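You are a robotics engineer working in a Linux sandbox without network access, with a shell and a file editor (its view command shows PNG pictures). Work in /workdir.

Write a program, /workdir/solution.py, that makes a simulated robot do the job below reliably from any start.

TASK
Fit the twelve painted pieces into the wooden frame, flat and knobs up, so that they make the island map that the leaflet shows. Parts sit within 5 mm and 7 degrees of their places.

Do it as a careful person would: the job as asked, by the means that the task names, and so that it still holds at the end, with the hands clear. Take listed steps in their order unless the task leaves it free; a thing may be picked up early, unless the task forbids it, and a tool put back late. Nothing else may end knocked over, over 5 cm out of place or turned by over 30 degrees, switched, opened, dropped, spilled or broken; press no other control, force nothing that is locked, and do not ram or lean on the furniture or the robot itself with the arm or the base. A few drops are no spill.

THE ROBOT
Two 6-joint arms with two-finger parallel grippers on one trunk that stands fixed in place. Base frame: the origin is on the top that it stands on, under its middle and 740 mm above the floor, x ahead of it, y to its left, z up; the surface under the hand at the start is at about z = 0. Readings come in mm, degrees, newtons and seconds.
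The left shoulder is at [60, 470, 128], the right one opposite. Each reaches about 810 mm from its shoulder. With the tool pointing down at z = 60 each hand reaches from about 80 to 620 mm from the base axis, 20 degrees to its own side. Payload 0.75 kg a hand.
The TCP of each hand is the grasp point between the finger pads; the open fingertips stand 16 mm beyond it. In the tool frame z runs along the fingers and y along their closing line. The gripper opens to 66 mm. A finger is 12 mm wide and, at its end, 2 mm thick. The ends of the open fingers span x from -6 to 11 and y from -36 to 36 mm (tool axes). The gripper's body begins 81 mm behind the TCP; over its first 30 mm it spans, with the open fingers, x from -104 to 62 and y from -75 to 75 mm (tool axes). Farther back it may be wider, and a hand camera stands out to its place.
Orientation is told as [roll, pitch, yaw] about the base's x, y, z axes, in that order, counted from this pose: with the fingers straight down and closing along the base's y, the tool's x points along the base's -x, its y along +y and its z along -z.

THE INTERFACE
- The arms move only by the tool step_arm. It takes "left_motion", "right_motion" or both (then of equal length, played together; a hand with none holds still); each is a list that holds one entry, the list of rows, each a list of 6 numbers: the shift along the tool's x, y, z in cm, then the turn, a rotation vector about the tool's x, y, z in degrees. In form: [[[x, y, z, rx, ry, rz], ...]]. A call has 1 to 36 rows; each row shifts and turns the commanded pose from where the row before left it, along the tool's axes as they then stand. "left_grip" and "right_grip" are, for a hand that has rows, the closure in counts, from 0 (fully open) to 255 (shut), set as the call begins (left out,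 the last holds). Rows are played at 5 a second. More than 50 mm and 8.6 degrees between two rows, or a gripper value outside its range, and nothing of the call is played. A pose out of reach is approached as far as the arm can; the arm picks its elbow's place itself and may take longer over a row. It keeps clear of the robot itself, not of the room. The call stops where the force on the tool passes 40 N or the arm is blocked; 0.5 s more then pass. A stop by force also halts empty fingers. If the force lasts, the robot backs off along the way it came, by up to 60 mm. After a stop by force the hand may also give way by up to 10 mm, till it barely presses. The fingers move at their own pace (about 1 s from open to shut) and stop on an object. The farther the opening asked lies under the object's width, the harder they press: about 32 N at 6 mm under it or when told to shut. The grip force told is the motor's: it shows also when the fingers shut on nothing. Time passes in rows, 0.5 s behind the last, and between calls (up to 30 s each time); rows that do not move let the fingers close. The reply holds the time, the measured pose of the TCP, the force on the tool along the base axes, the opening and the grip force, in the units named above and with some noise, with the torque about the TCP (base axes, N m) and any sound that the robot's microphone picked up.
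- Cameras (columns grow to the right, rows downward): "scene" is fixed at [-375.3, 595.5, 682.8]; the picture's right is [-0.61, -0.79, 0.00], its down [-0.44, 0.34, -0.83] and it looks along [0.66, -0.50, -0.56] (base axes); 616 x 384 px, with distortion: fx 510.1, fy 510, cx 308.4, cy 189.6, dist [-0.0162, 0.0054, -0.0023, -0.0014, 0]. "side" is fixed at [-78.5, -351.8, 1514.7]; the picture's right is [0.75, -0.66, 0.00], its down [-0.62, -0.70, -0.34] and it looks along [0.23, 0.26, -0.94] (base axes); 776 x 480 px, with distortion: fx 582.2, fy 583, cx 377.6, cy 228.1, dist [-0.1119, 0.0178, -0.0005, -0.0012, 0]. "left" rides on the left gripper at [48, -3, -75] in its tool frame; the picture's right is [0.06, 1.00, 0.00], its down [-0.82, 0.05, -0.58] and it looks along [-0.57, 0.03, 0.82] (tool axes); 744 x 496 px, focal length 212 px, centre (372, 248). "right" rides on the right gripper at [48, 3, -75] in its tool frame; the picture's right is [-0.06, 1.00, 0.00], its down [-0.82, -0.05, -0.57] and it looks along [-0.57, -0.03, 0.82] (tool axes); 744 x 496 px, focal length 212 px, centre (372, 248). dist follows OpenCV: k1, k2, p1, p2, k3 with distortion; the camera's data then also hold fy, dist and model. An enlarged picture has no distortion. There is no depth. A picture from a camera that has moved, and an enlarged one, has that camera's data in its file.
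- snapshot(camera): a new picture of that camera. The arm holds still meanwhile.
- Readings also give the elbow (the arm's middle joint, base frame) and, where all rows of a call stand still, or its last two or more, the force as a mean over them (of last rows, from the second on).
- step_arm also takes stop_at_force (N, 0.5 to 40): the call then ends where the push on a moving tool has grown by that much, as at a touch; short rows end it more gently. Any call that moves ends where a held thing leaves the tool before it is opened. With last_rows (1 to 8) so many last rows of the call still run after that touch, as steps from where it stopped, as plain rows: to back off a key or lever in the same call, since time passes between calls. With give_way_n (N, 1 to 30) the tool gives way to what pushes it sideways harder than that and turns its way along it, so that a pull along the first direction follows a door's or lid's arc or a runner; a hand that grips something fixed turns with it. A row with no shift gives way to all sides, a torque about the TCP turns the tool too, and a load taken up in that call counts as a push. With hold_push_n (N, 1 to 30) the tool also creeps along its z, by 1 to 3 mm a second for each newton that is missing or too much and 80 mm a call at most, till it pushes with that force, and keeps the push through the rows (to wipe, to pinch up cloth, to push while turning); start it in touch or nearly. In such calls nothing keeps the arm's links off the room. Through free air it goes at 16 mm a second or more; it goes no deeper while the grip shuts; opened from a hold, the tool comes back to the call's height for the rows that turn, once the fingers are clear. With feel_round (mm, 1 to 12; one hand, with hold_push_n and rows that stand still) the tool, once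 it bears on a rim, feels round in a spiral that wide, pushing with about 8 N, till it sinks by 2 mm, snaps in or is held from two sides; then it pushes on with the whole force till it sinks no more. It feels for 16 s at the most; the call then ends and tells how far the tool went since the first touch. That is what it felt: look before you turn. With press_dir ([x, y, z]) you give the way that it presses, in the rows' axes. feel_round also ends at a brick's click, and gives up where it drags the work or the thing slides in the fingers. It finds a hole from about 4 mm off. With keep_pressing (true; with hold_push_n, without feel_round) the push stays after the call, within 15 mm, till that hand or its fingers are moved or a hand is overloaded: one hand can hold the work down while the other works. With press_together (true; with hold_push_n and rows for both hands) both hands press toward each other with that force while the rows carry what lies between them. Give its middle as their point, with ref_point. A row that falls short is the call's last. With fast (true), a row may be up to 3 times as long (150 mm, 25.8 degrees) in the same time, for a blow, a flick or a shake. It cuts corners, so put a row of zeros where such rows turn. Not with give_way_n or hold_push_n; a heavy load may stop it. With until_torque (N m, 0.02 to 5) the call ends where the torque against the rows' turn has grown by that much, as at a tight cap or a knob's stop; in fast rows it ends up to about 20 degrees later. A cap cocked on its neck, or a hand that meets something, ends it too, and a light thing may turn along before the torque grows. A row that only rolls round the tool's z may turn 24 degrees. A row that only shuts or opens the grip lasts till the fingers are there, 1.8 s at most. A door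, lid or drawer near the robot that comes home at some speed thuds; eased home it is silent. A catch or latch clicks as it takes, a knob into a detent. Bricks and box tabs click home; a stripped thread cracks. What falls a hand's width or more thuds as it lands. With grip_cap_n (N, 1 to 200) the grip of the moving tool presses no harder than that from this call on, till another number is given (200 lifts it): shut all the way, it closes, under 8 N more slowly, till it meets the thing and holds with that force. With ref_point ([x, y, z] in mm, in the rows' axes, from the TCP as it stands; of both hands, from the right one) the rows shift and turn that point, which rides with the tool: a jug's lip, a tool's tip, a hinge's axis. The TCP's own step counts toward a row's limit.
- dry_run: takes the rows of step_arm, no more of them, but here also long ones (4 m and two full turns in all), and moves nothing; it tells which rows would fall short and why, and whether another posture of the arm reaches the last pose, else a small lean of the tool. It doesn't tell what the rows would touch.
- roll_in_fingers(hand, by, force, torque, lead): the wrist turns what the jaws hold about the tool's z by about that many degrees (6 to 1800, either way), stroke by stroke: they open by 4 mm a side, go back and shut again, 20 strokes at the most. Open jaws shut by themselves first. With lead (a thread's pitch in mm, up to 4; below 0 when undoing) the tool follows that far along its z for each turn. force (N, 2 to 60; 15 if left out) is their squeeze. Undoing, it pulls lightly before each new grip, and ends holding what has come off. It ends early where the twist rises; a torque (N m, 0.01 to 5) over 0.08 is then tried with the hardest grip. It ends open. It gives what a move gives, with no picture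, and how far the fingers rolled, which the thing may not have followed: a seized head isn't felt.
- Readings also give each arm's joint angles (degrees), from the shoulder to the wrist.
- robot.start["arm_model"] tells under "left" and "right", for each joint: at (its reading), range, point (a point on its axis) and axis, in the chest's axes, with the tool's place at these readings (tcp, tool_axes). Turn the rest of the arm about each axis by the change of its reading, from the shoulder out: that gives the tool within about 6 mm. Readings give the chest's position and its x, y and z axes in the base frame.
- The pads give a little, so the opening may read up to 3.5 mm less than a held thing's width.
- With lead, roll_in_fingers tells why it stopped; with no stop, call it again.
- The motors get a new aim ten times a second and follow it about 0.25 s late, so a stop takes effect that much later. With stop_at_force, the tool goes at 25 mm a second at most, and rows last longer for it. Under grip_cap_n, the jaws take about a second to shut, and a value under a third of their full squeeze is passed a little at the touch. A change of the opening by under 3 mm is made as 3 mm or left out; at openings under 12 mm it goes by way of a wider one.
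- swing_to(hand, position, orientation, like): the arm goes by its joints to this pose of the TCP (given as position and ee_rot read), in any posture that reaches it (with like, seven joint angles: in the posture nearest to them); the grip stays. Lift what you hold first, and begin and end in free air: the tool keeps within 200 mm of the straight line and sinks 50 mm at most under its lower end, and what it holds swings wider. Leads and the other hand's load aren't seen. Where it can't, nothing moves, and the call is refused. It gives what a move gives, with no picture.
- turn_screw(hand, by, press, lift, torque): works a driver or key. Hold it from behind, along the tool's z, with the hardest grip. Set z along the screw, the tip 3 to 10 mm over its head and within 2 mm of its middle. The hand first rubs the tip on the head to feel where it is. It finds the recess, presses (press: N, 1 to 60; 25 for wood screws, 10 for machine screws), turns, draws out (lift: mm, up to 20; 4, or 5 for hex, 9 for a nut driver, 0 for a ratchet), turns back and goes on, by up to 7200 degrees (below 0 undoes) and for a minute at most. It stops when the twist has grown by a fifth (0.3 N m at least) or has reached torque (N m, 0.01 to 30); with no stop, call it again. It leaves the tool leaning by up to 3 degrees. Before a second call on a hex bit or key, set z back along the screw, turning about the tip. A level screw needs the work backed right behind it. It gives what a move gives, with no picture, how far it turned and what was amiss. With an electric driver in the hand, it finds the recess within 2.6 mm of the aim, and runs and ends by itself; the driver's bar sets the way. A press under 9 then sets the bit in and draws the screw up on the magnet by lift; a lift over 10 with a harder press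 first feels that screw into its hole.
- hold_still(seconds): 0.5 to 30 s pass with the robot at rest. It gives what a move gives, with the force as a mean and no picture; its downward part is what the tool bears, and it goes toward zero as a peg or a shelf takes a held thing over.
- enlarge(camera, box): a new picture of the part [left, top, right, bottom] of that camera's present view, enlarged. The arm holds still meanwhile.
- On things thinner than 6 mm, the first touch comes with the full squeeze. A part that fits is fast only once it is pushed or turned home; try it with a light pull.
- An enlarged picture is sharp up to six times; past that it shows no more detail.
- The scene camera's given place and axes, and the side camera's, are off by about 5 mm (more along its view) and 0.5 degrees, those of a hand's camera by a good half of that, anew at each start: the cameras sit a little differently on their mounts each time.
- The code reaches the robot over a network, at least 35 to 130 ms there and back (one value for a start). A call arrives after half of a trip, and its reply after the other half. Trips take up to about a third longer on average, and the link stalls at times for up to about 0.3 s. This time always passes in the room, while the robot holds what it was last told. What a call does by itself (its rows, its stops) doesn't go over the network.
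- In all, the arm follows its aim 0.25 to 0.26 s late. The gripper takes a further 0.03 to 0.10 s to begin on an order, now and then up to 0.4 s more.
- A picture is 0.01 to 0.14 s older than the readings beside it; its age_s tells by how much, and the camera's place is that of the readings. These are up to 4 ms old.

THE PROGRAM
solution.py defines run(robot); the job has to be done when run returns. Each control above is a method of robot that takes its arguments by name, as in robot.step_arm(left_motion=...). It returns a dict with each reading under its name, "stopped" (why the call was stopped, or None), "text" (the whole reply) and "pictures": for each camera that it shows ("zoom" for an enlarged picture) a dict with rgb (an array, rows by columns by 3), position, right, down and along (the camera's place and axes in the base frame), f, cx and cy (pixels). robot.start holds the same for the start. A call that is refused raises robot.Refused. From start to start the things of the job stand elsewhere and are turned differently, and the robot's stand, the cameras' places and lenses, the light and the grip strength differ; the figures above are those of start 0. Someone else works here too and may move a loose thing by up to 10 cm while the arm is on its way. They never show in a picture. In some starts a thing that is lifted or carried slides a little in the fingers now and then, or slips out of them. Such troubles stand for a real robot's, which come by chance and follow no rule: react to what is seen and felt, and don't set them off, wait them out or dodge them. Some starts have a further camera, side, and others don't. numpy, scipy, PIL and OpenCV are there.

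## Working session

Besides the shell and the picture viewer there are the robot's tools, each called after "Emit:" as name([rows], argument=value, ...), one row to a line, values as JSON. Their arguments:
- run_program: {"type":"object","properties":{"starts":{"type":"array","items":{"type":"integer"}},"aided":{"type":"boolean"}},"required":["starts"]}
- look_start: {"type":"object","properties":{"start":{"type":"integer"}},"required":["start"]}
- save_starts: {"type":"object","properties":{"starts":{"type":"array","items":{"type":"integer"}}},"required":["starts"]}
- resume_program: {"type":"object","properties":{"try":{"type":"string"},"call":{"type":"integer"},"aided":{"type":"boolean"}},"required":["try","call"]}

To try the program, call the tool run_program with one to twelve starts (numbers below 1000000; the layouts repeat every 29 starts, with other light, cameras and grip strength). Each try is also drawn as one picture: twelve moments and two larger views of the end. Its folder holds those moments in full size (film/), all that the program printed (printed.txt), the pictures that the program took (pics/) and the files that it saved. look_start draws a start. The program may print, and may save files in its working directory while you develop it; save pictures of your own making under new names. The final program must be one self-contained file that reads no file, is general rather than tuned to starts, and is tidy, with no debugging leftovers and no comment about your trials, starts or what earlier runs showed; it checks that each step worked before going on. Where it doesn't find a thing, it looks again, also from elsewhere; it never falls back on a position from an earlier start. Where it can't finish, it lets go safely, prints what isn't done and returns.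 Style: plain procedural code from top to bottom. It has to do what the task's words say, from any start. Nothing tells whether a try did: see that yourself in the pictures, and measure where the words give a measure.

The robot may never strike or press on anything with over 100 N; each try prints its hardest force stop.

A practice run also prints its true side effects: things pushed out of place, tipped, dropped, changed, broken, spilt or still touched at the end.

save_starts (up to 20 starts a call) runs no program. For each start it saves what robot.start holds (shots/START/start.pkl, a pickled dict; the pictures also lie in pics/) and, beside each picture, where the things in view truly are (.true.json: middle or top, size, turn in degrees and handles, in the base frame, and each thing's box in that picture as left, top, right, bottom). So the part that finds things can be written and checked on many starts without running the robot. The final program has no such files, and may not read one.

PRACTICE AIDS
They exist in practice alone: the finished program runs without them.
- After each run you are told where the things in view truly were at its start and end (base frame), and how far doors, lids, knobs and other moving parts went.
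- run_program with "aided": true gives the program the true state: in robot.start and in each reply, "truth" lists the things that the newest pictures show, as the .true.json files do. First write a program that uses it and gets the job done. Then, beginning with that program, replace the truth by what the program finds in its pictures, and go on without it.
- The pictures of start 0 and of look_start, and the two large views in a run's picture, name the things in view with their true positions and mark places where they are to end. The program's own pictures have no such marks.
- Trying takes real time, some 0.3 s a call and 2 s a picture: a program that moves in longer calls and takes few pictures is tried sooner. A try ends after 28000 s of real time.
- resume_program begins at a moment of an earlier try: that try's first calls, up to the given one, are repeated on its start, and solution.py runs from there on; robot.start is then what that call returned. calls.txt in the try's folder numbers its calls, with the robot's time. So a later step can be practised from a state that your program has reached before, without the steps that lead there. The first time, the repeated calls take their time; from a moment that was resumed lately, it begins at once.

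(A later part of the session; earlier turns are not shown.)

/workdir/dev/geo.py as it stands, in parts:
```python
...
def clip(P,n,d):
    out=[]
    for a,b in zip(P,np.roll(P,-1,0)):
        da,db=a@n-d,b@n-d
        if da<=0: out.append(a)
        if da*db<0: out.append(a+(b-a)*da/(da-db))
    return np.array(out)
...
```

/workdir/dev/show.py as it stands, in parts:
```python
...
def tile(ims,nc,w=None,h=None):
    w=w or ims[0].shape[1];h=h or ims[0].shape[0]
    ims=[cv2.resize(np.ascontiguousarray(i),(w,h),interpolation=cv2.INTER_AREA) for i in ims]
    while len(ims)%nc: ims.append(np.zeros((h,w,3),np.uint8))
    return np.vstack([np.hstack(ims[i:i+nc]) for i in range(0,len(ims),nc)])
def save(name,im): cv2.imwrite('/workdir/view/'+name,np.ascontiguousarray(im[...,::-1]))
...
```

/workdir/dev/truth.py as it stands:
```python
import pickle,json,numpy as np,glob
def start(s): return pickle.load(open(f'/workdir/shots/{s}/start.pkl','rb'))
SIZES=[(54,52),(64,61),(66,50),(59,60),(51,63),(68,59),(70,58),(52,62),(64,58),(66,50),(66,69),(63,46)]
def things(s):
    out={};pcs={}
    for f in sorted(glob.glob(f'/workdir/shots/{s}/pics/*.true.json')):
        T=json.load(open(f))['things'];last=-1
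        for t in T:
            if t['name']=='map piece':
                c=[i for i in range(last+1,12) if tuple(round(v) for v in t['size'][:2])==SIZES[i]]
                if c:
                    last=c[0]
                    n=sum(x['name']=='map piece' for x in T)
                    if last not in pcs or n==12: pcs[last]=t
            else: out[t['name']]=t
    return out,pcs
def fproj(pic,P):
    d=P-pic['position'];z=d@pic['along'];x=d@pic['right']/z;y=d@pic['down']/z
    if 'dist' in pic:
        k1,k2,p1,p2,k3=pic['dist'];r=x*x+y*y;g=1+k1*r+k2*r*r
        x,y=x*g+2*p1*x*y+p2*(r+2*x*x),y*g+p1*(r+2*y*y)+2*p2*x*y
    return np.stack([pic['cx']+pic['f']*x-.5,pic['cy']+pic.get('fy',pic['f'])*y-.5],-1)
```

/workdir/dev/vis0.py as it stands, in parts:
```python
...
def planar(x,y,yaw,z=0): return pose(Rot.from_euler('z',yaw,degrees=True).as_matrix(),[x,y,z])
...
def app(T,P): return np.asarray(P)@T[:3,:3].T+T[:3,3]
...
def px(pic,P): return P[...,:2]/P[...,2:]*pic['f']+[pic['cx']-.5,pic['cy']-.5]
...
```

View /workdir/view/z.jpg

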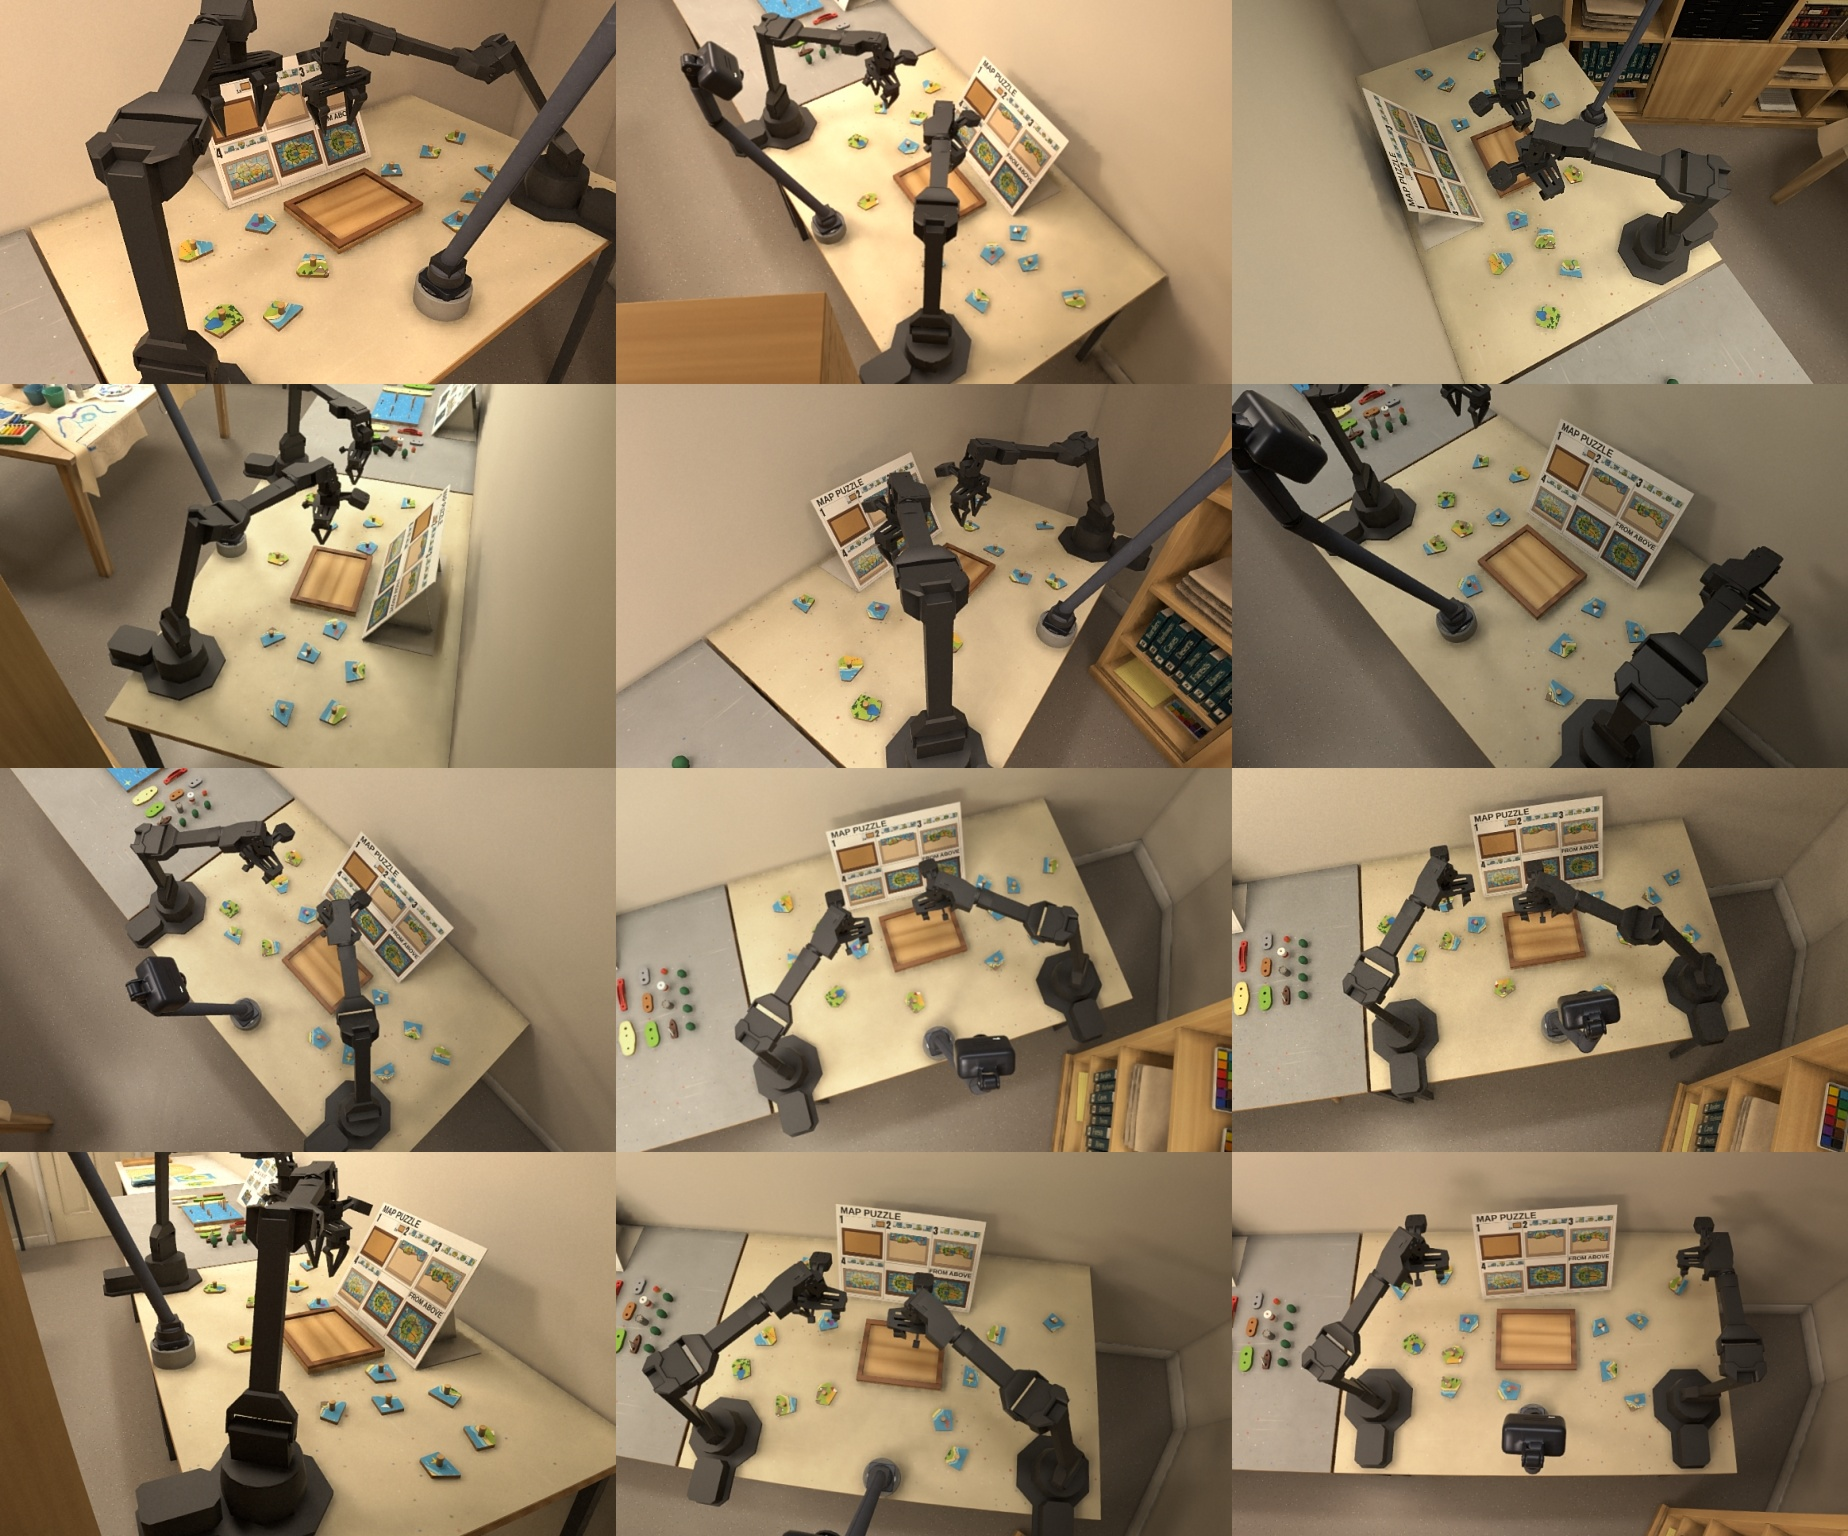

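```bash
cd /workdir && ls -la shots/12 shots/12/pics shots/13/pics; for s in $(seq 0 28); do echo -n "$s:$(ls shots/$s/pics/*.true.json | wc -l) "; done; cat shots/12/pics/*.true.json | head -c 1500; cat dev/ov.py
```

```text
shots/12:
total 3964
drwxr-xr-x  3 agent agent    4096 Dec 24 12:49 .
drwxr-xr-x 31 agent agent    4096 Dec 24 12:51 ..
drwxr-xr-x  2 agent agent    4096 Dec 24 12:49 pics
-rw-r--r--  1 agent agent 4046395 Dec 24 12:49 start.pkl

shots/12/pics:
total 1920
drwxr-xr-x 2 agent agent   4096 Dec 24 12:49 .
drwxr-xr-x 3 agent agent   4096 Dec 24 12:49 ..
-rw-r--r-- 1 agent agent    193 Jan  1  1970 000_left.json
-rw-r--r-- 1 agent agent 578602 Jan  1  1970 000_left.png
-rw-r--r-- 1 agent agent   1783 Jan  1  1970 000_left.true.json
-rw-r--r-- 1 agent agent    197 Jan  1  1970 000_right.json
-rw-r--r-- 1 agent agent 499493 Jan  1  1970 000_right.png
-rw-r--r-- 1 agent agent   1704 Jan  1  1970 000_right.true.json
-rw-r--r-- 1 agent agent    275 Jan  1  1970 000_scene.json
-rw-r--r-- 1 agent agent 339936 Jan  1  1970 000_scene.png
-rw-r--r-- 1 agent agent   1992 Jan  1  1970 000_scene.true.json
-rw-r--r-- 1 agent agent    273 Jan  1  1970 000_side.json
-rw-r--r-- 1 agent agent 503787 Jan  1  1970 000_side.png
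-rw-r--r-- 1 agent agent   1994 Jan  1  1970 000_side.true.json

shots/13/pics:
total 2120
drwxr-xr-x 2 agent agent   4096 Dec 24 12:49 .
drwxr-xr-x 3 agent agent   4096 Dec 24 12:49 ..
-rw-r--r-- 1 agent agent    193 Jan  1  1970 000_left.json
-rw-r--r-- 1 agent agent 542713 Jan  1  1970 000_left.png
-rw-r--r-- 1 agent agent   2271 Jan  1  1970 000_left.true.json
-rw-r--r-- 1 agent agent    196 Jan  1  1970 000_right.json
-rw-r--r-- 1 agent agent 606299 Jan  1  1970 000_right.png
-rw-r--r-- 1 agent agent   2220 Jan  1  1970 000_right.true.json
-rw-r--r-- 1 agent agent    275 Jan  1  1970 000_scene.json
-rw-r--r-- 1 agent agent 351863 Jan  1  1970 000_scene.png
-rw-r--r-- 1 agent agent   2343 Jan  1  1970 000_scene.true.json
-rw-r--r-- 1 agent agent    279 Jan  1  1970 000_side.json
-rw-r--r-- 1 agent agent 621353 Jan  1  1970 000_side.png
-rw-r--r-- 1 agent agent   2317 Jan  1  1970 000_side.true.json
0:4 1:4 2:4 3:4 4:4 5:4 6:4 7:4 8:4 9:4 10:4 11:4 12:4 13:4 14:4 15:4 16:4 17:4 18:4 19:4 20:4 21:4 22:4 23:4 24:4 25:4 26:4 27:4 28:4 {"time_s": 0.0, "things": [{"name": "map piece", "centre": [215.0, -145.0, 14.0], "size": [54.0, 52.0, 28.0], "yaw": 150.0, "tilt": 0, "foot_top_z": [0.0, 28.0]}, {"name": "map piece", "centre": [233.0, 564.0, 14.0], "size": [64.0, 61.0, 28.0], "yaw": 113.0, "tilt": 0, "foot_top_z": [0.0, 28.0], "box": [436, 0, 486, 72]}, {"name": "map piece", "centre": [222.0, -389.0, 14.0], "size": [66.0, 50.0, 28.0], "yaw": 11.0, "tilt": 0, "foot_top_z": [0.0, 28.0]}, {"name": "map piece", "centre": [346.0, 235.0, 14.0], "size": [59.0, 60.0, 28.0], "yaw": 23.0, "tilt": 0, "foot_top_z": [0.0, 28.0], "box": [216, 84, 263, 132]}, {"name": "map piece", "centre": [80.0, -122.0, 14.0], "size": [51.0, 63.0, 28.0], "yaw": 109.0, "tilt": 0, "foot_top_z": [0.0, 28.0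]}, {"name": "map piece", "centre": [56.0, 332.0, 14.0], "size": [68.0, 59.0, 28.0], "yaw": 146.0, "tilt": 0, "foot_top_z": [0.0, 28.0]}, {"name": "map piece", "centre": [121.0, 181.0, 14.0], "size": [70.0, 58.0, 28.0], "yaw": -13.0, "tilt": 0, "foot_top_z": [0.0, 28.0]}, {"name": "map piece", "centre": [517.0, -257.0, 14.0], "size": [52.0, 62.0, 28.0], "yaw": 32.0, "tilt": 0, "foot_top_z": [0.0, 28.0], "box": [0, 166, 39, 193]}, {"name": "map piece", "centre": [391.0, -397.0, 14.0], "size": [64.0, 58.0, 28.0], "yaw": 119.0, "tilt": 0, "foot_top_z": [0.0, 28.0]}, {"name": "map piece", "centre": [473.0, 484.0, 14.0], "size": [66.0, 50.0, 28.0], "yaw": 3.0, "tilt": 0, "foot_top_z": [0.0, 28.0], "box": [366, 181, 391, 213]}, {"name": "map piimport pickle, json, cv2, numpy as np
for s in range(29):
    d=pickle.load(open(f'shots/{s}/start.pkl','rb'))
    th={}
    import glob
    for f in glob.glob(f'shots/{s}/pics/*.true.json'):
        for t in json.load(open(f))['things']:
            th[(t['name'],tuple(t['centre']))]=t
    print(s,list(d['pictures']),d['left_position'],d['right_position'], d['pictures']['scene']['position'], d['pictures']['right']['f'],d['pictures']['left']['f'], d['chest position'])
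    for k,t in th.items():
        if t['name']!='map piece': print('   ',t['name'],t['centre'],t['size'],t['yaw'])
    P=[t for t in th.values() if t['name']=='map piece']
    print('   ',len(P),[(int(t['centre'][0]),int(t['centre'][1])) for t in P])
    print('   ',sorted([(int(t['size'][0]),int(t['size'][1])) for t in P]))
```

```bash
cd /workdir && python3 -c "
import sys;sys.path.insert(0,'dev')
from show import *
from truth import *
ims=[]
for s in range(29):
    d=start(s);th,pc=things(s);l=th.get('map puzzle leaflet');fr=th.get('puzzle frame')
    if s>11: print(s,np.round(d['left_position']),np.round(d['right_position']),'F',fr and fr['centre'][:2],'L',l and (l['centre'][:2],l['yaw']),len(pc),max(t['centre'][0] for t in pc.values()))
    if s in(0,1,2,5,12,13,14,15,16):
        pic=d['pictures'].get('side',d['pictures']['scene'])
        X,Y=np.meshgrid(np.arange(900,-200,-2.5),np.arange(800,-800,-2.5),indexing='ij')
        u=fproj(pic,np.stack([X,Y,0*X],-1)).astype(np.float32)
        im=cv2.remap(pic['rgb'],u[...,0],u[...,1],cv2.INTER_LINEAR)
        for x in range(-100,900,100): cv2.line(im,(0,int((900-x)/2.5)),(640,int((900-x)/2.5)),(255,0,0));cv2.putText(im,str(x),(0,int((900-x)/2.5)),0,.4,(0,0,255))
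        for y in range(-700,800,100): cv2.line(im,(int((800-y)/2.5),0),(int((800-y)/2.5),10),(255,0,0))
        cv2.putText(im,str(s),(300,30),0,1,(0,0,255));ims.append(im)
save('z.jpg',tile(ims,3))
"
```

```text
12 [348. 476. 336.] [ 396. -470.  203.] F None L None 12 517.0
13 [290. 203. 315.] [350. -45. 213.] F [357.0, -10.0] L ([617.0, -81.0], -94.0) 12 613.0
14 [308. 342. 278.] [288. -21. 261.] F [357.0, -10.0] L ([623.0, 42.0], -92.0) 12 480.0
15 [361. 209. 214.] [ 335. -110.  213.] F [357.0, -60.0] L ([628.0, -37.0], -91.0) 12 600.0
16 [278. 218. 329.] [289.  -1. 212.] F [307.0, -60.0] L ([576.0, -60.0], -90.0) 12 571.0
17 [372. 188. 214.] [ 329. -128.  249.] F [307.0, -10.0] L ([565.0, -106.0], -87.0) 12 564.0
18 [307. 285. 330.] [289. -18. 213.] F [357.0, -10.0] L ([594.0, -18.0], -92.0) 12 570.0
19 [321. 268. 274.] [282. -61. 246.] F [307.0, -60.0] L ([536.0, -88.0], -91.0) 12 477.0
20 [374. 183. 214.] [ 332. -121.  214.] F [357.0, -10.0] L ([583.0, 41.0], -93.0) 12 578.0
21 [303. 181. 282.] [282. -63. 249.] F [357.0, -10.0] L ([629.0, -49.0], -88.0) 12 580.0
22 [289. 204. 296.] [287. -29. 214.] F [357.0, -10.0] L ([612.0, -5.0], -92.0) 12 582.0
23 [276. 315. 341.] [288. -21. 213.] F [357.0, -10.0] L ([619.0, -34.0], -91.0) 12 602.0
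24 [351. 227. 241.] [350. -37. 213.] F [357.0, -10.0] L ([604.0, 25.0], -90.0) 12 561.0
25 [297. 192. 255.] [283. -53. 261.] F [307.0, -60.0] L ([566.0, -76.0], -89.0) 12 482.0
26 [355. 220. 238.] [346. -70. 213.] F [207.0, -60.0] L ([430.0, 24.0], -88.0) 12 406.0
27 [327. 260. 279.] [344. -78. 213.] F [307.0, -60.0] L ([576.0, -60.0], -90.0) 12 575.0
28 [296. 450. 290.] [ 396. -469.  204.] F None L None 12 509.0
```

View /workdir/view/z.jpg

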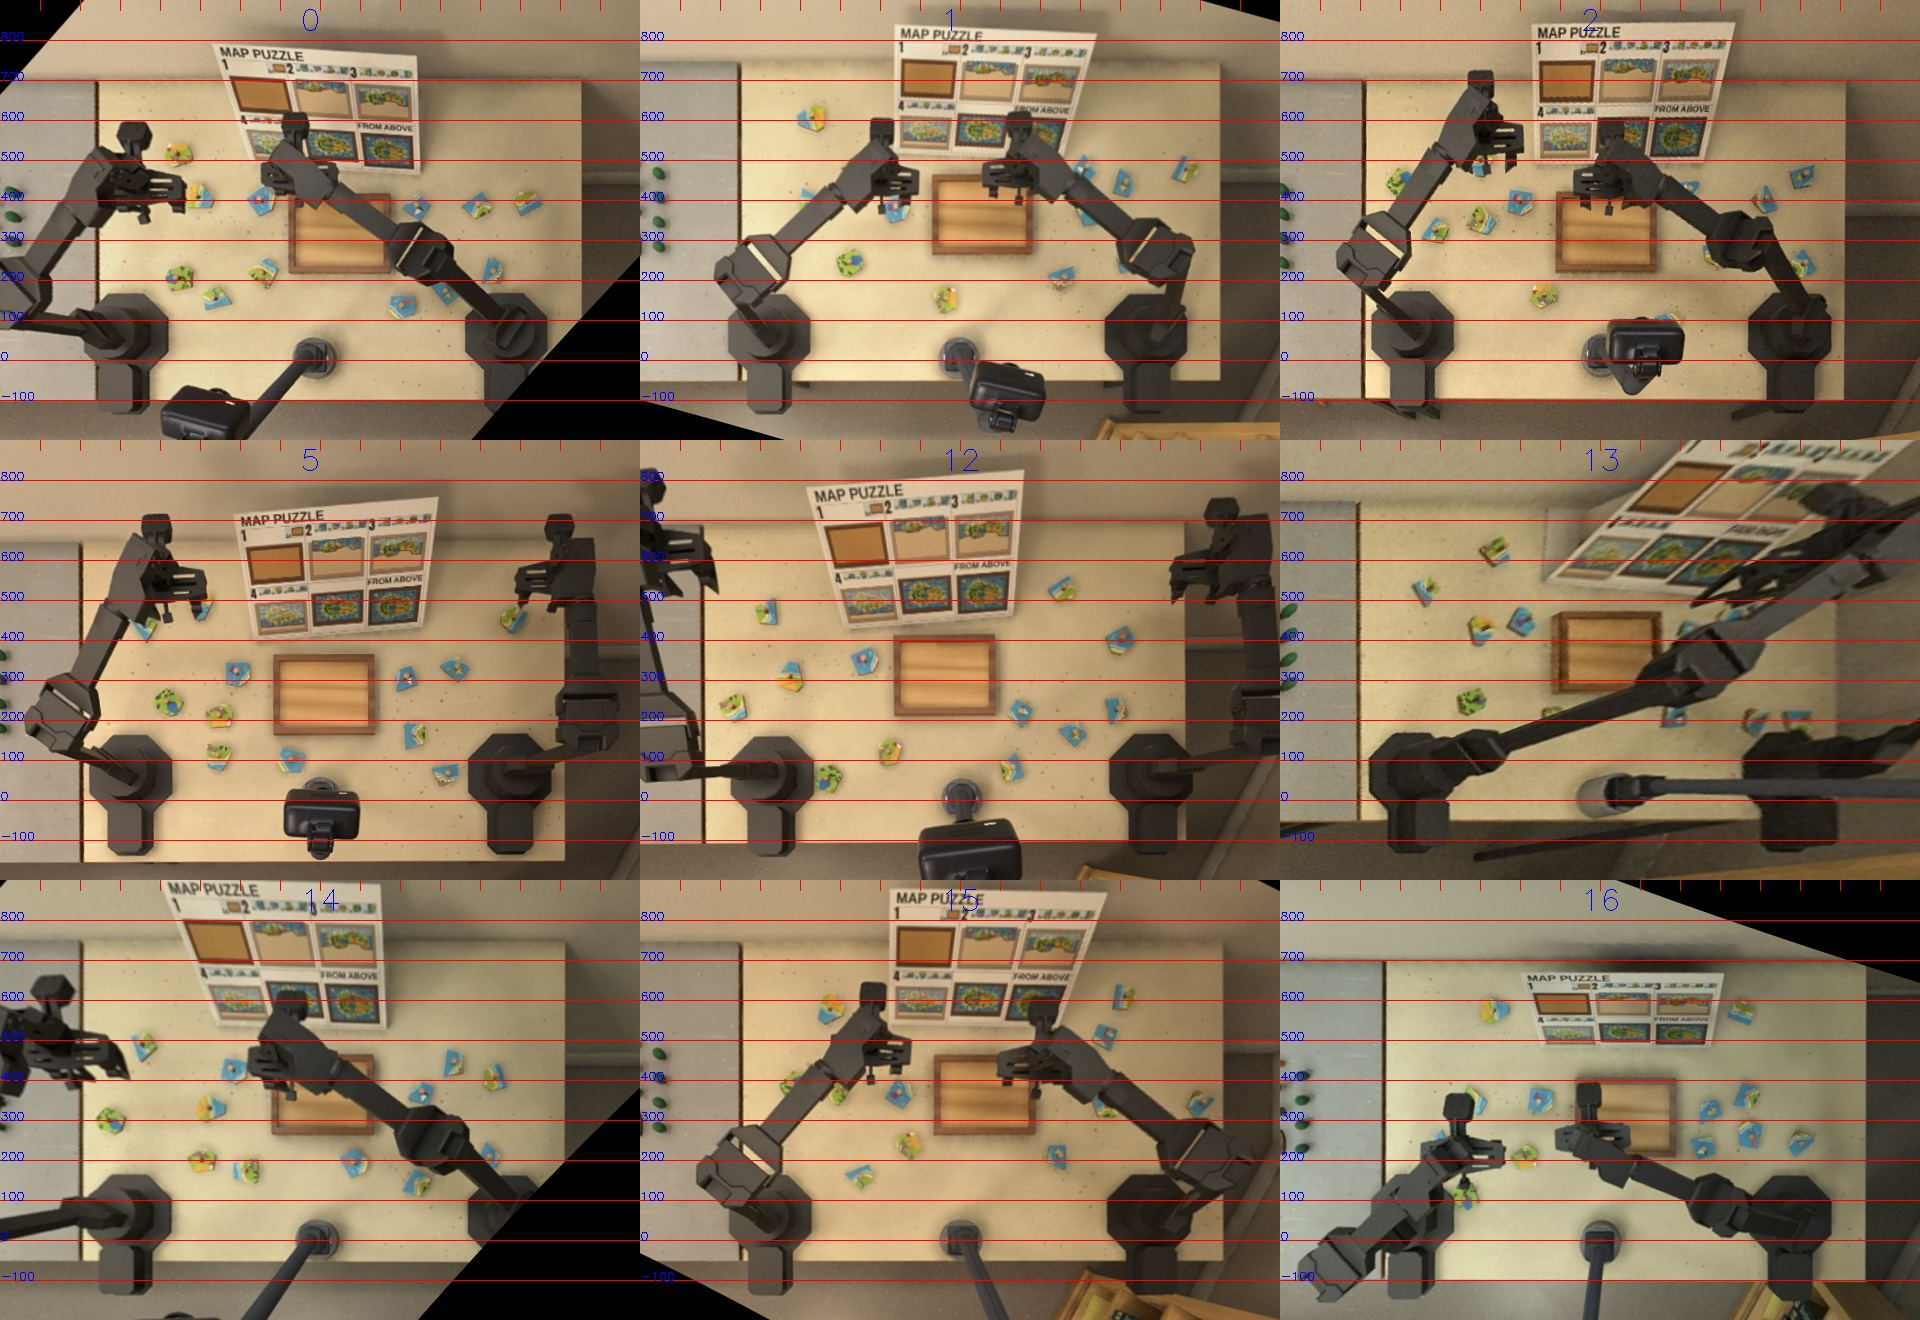

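```bash
cd /workdir && cat > dev/lf2.py <<'E'
import sys;sys.path.insert(0,'dev')
from show import *
from truth import *
from vis0 import *
ims=[]
for s in (1,3,5,14,15,16,2,4):
    d=start(s);th,pc=things(s);l=th['map puzzle leaflet']
    pic=d['pictures']['side' if s not in(3,) else 'scene']
    lean=np.radians(float(sys.argv[1]))
    U,V=np.meshgrid(np.arange(-240,240,.75),np.arange(330,-30,-.75))
    P=app(planar(*l['centre'][:2],l['yaw']),np.stack([U,-96.5+V*np.sin(lean),V*np.cos(lean)],-1))
    u=fproj(pic,P).astype(np.float32);im=cv2.remap(pic['rgb'],u[...,0],u[...,1],cv2.INTER_CUBIC)
    for v in (0,100,200,300): cv2.line(im,(0,int((330-v)/.75)),(640,int((330-v)/.75)),(255,0,0))
    for v in (-210,0,100,210): cv2.line(im,(int((240+v)/.75),0),(int((240+v)/.75),480),(255,0,0))
    ims.append(im)
save('z.jpg',tile(ims,3))
E
python3 dev/lf2.py 27
```

```text
(no output)
```

View /workdir/view/z.jpg

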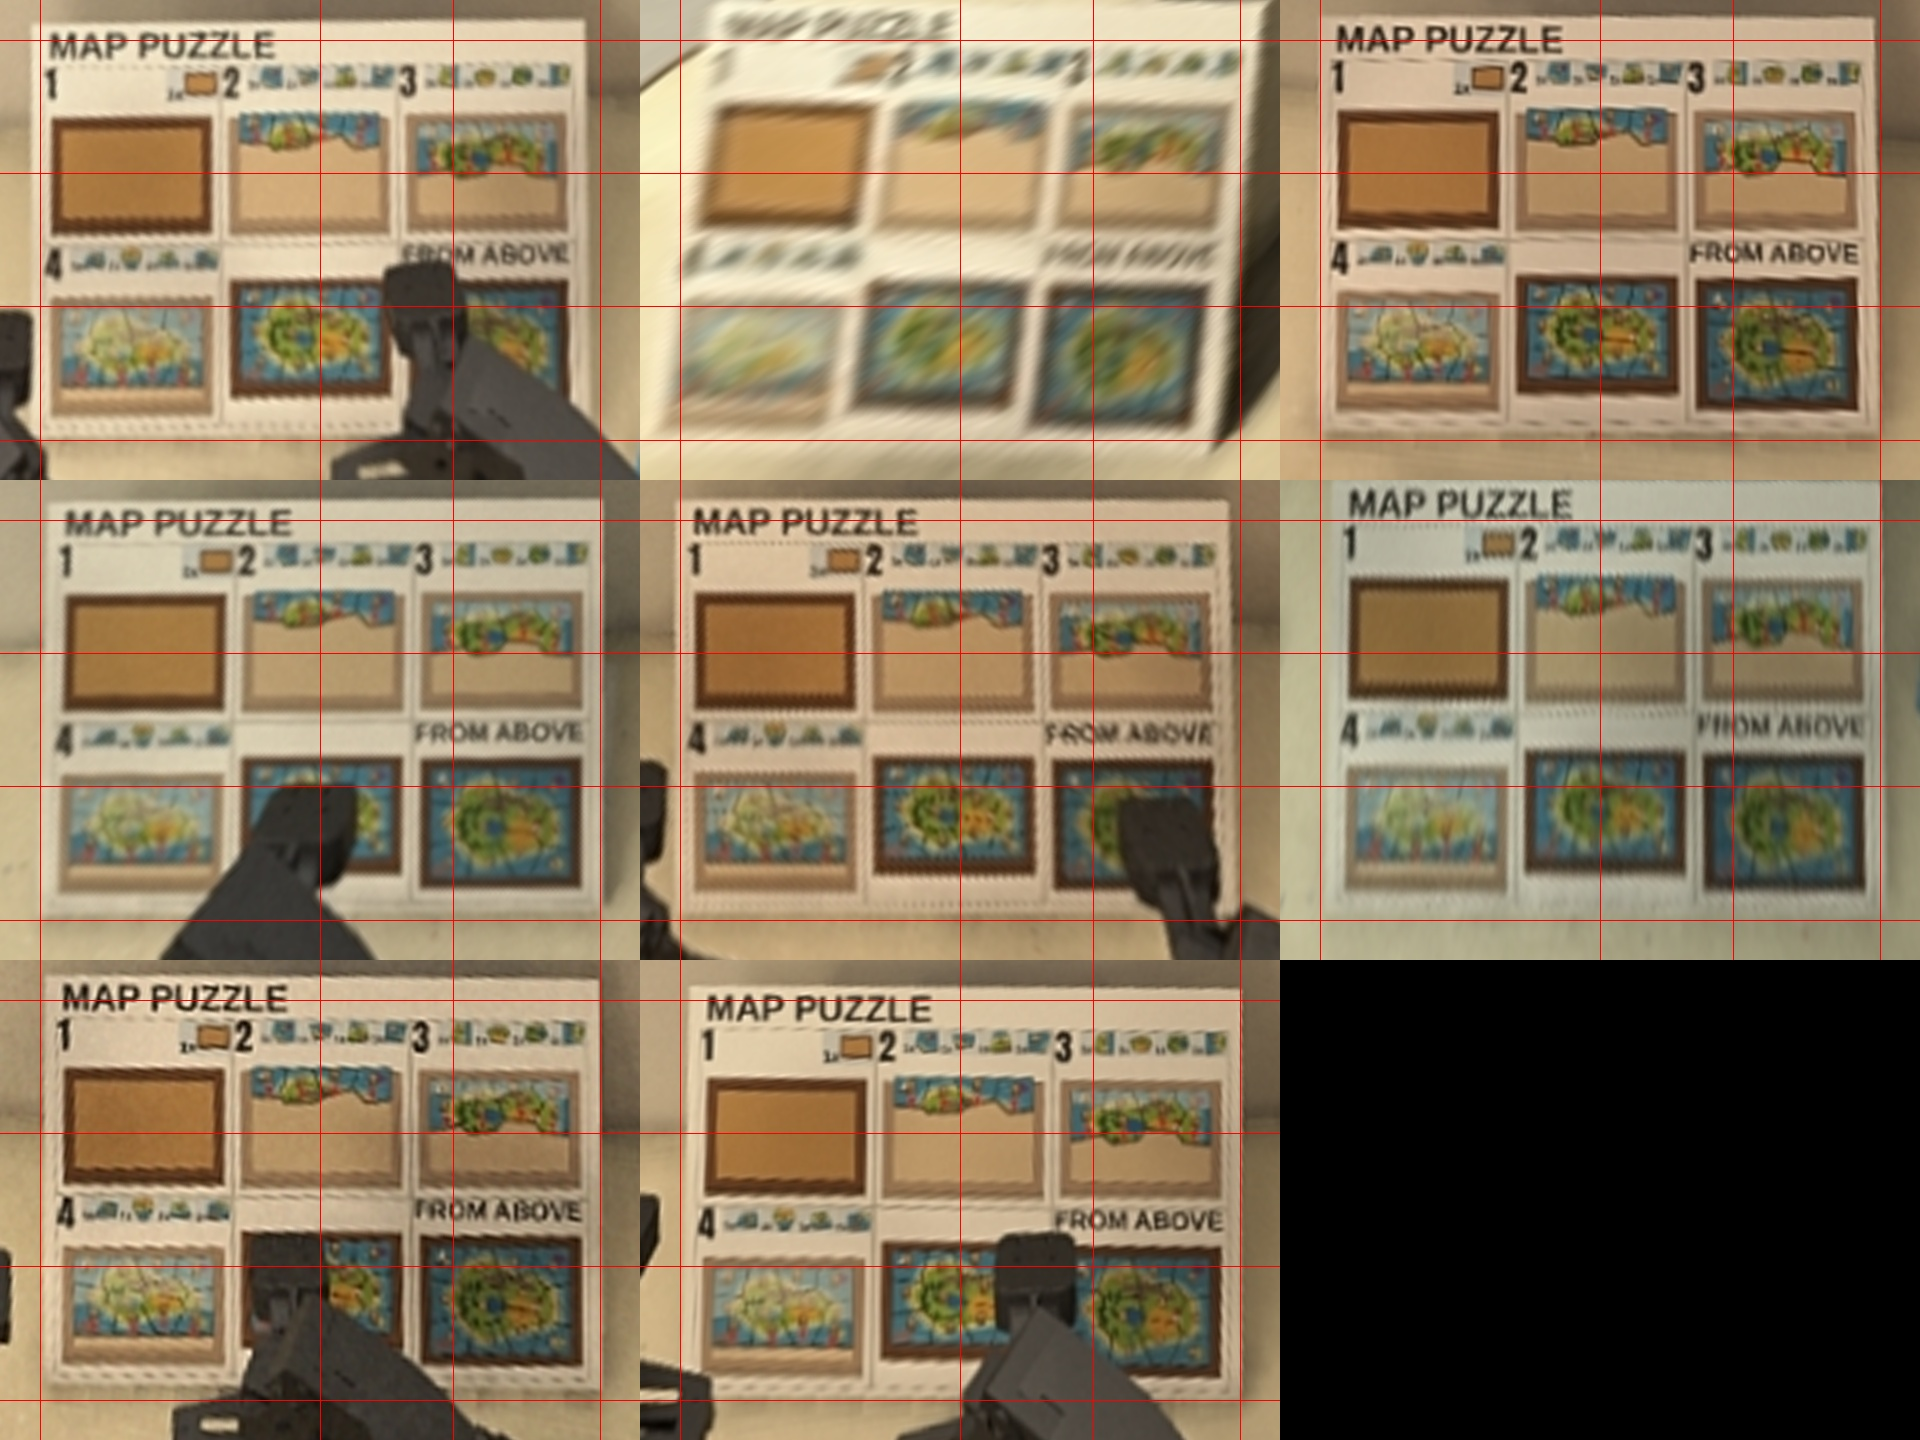

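```bash
cd /workdir && python3 dev/lf2.py 35
```

```text
(no output)
```

View /workdir/view/z.jpg

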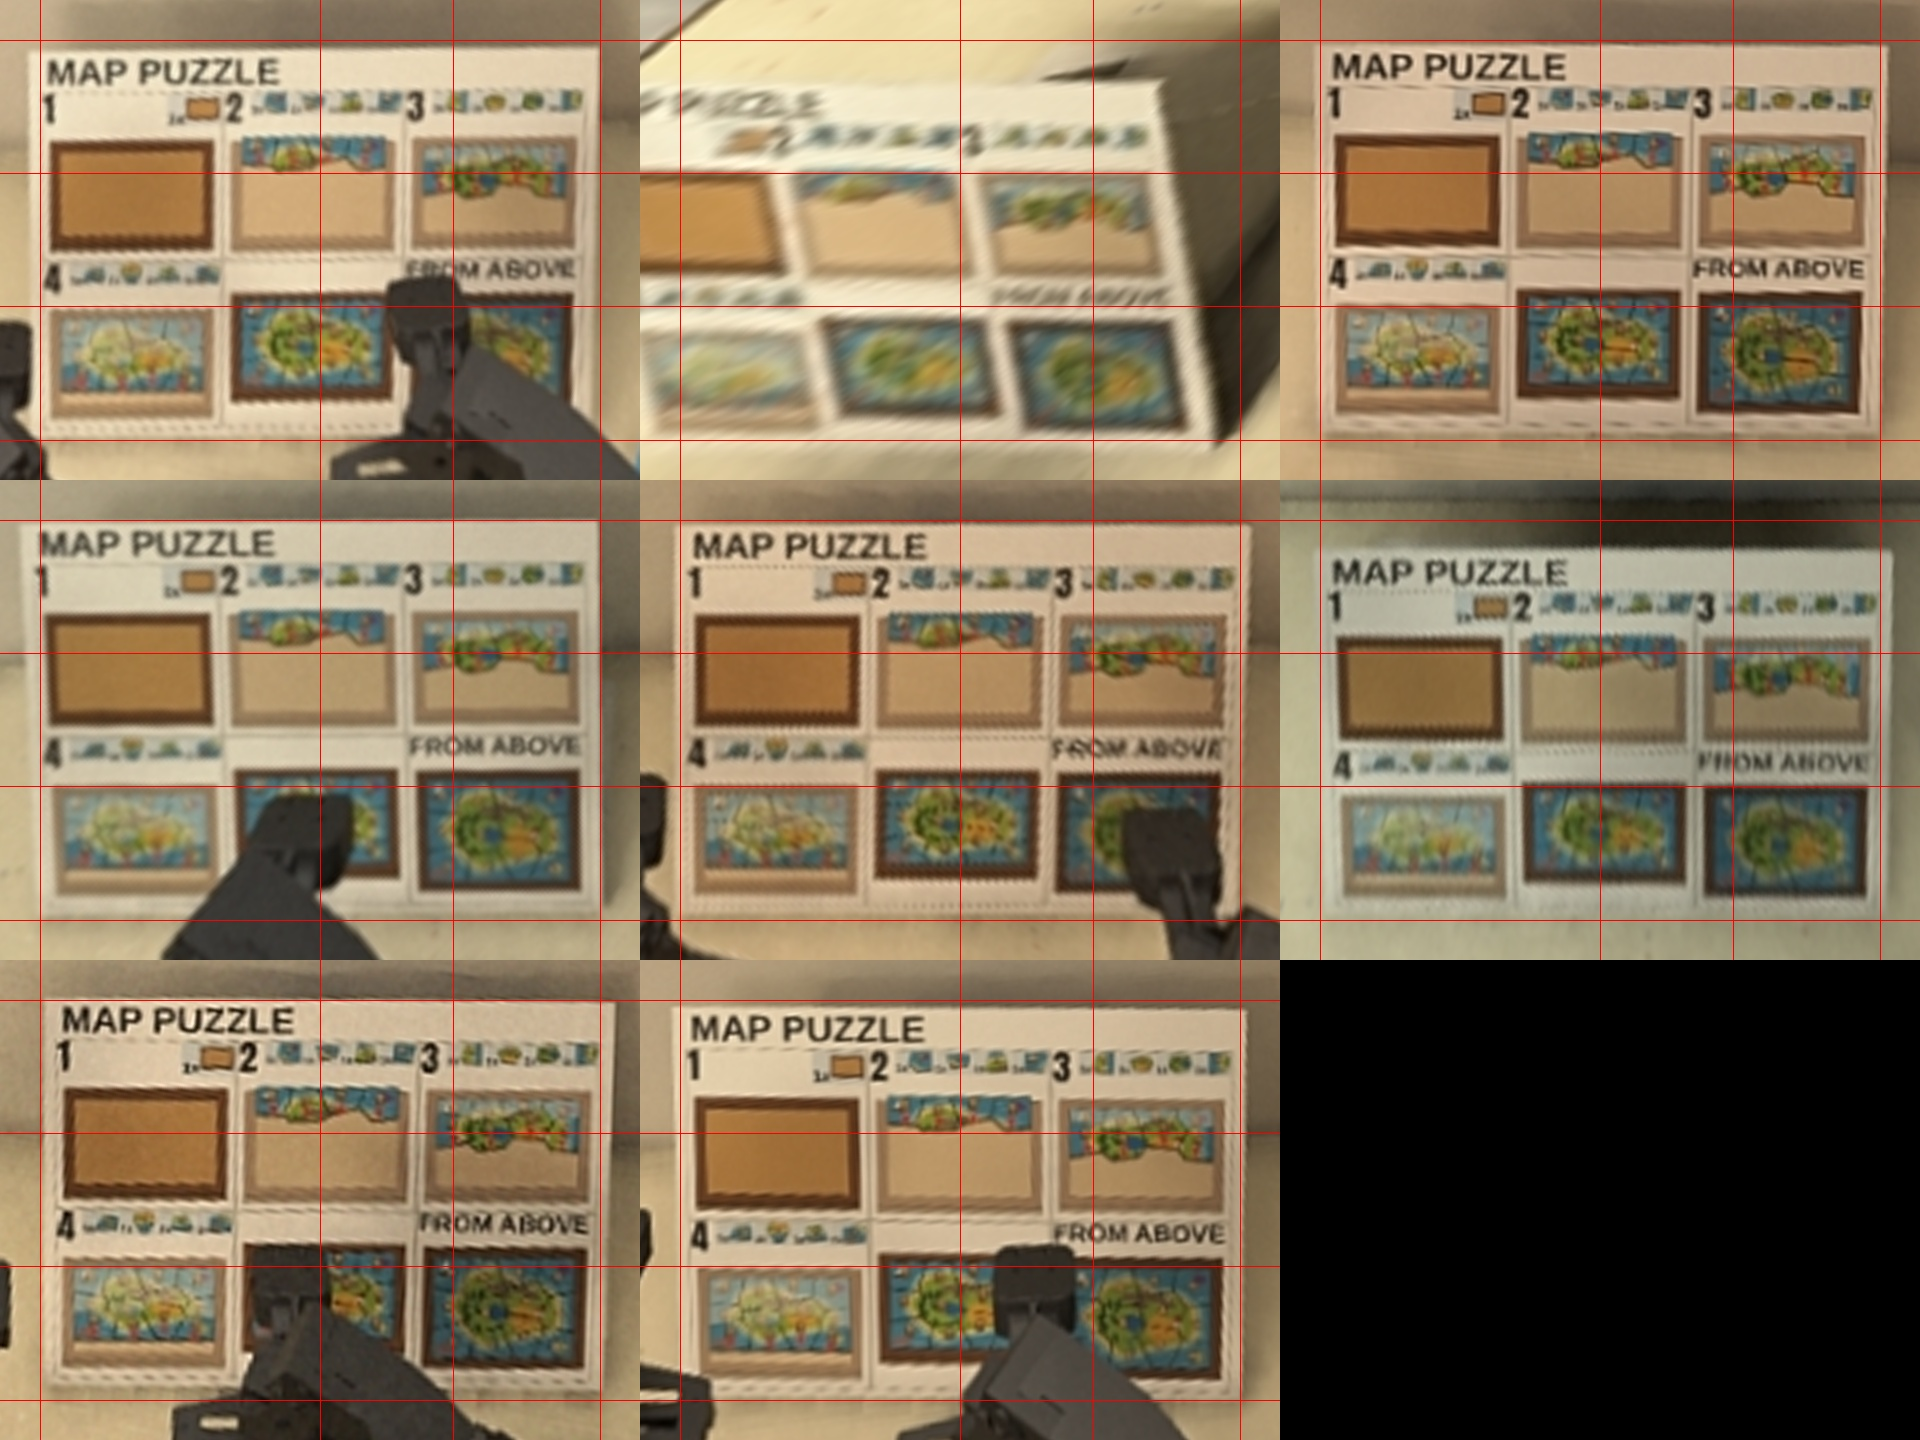

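```bash
cd /workdir && cat > dev/mosaic.py <<'E'
import sys;sys.path.insert(0,'dev')
from show import *
from vis0 import *
import geo
obs=[o for o in pickle.load(open('dev/obs1.pkl','rb')) if o['cam'] in('left','right')]
L=[l for l in pickle.load(open('runs/006_start0/log.pkl','rb')) if l['tag'][:2]=='pz']
U,V=np.meshgrid(np.arange(-108,108,1/6)+1/12,np.arange(81,-81,-1/6)-1/12)
own=np.argmin([(U-s[0])**2+(V-s[1])**2 for s in geo.S],0)
out=np.zeros(U.shape+(3,),np.float32);done=set()
for o in obs:
    if o['i'] in done: continue
    l=[l for l in L if np.allclose(l['pic']['position'],o['pic']['position'])][0];done.add(o['i'])
    rgb=l['pic']['rgb'].astype(np.float32);wb=np.median(rgb.reshape(-1,3),0)
    u=px(l['pic'],app(o['T'],np.stack([U,V,0*U+8],-1))).astype(np.float32)
    im=cv2.remap(rgb,u[...,0],u[...,1],cv2.INTER_LINEAR)/wb
    out[own==o['i']]=im[own==o['i']];print(o['i'],o['cam'],wb)
np.save('dev/mosaic.npy',out)
save('mosaic.png',np.clip(out*[170,170,170],0,255).astype(np.uint8))
E
python3 dev/mosaic.py
```

```text
0 right [174. 145. 108.]
1 left [202. 176. 132.]
2 right [183. 151. 108.]
3 left [207. 181. 145.]
4 right [185. 153. 110.]
5 left [219. 194. 147.]
6 left [246. 217. 163.]
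7 right [176. 145. 104.]
8 right [188. 156. 117.]
9 left [221. 196. 151.]
10 left [233. 205. 155.]
11 right [177. 145. 108.]
```

View /workdir/view/mosaic.png

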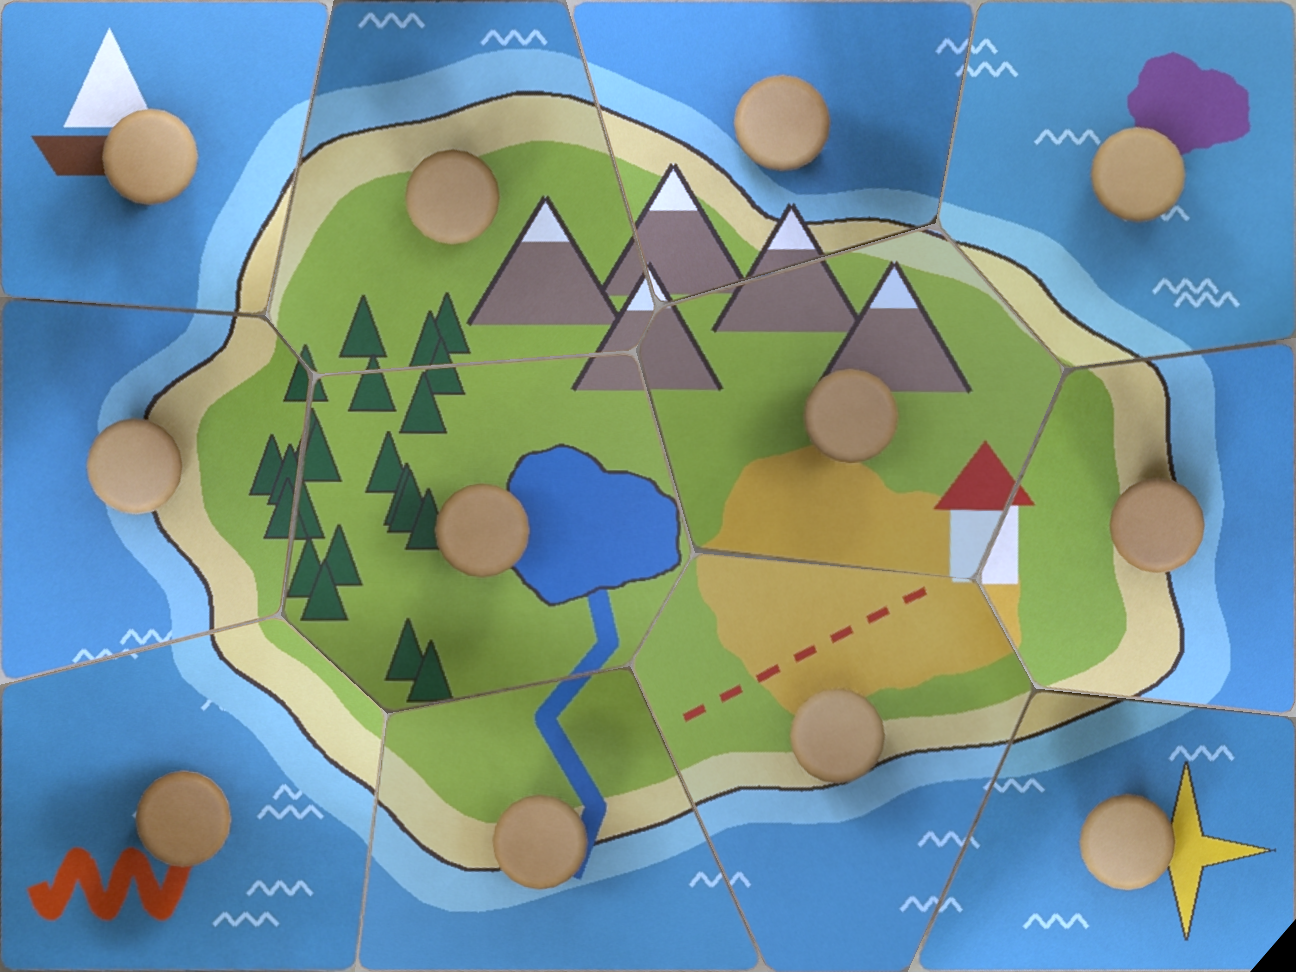

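```bash
cd /workdir && python3 -c "
import sys;sys.path.insert(0,'dev')
from show import *
ims=[]
for r in ('009_start3','009_start9'):
    L=pickle.load(open(f'runs/{r}/log.pkl','rb'))
    ims+=[l['pic']['rgb'] for l in L if 'pic' in l]
save('z.jpg',tile(ims,3,620,400))
"
```

```text
(no output)
```

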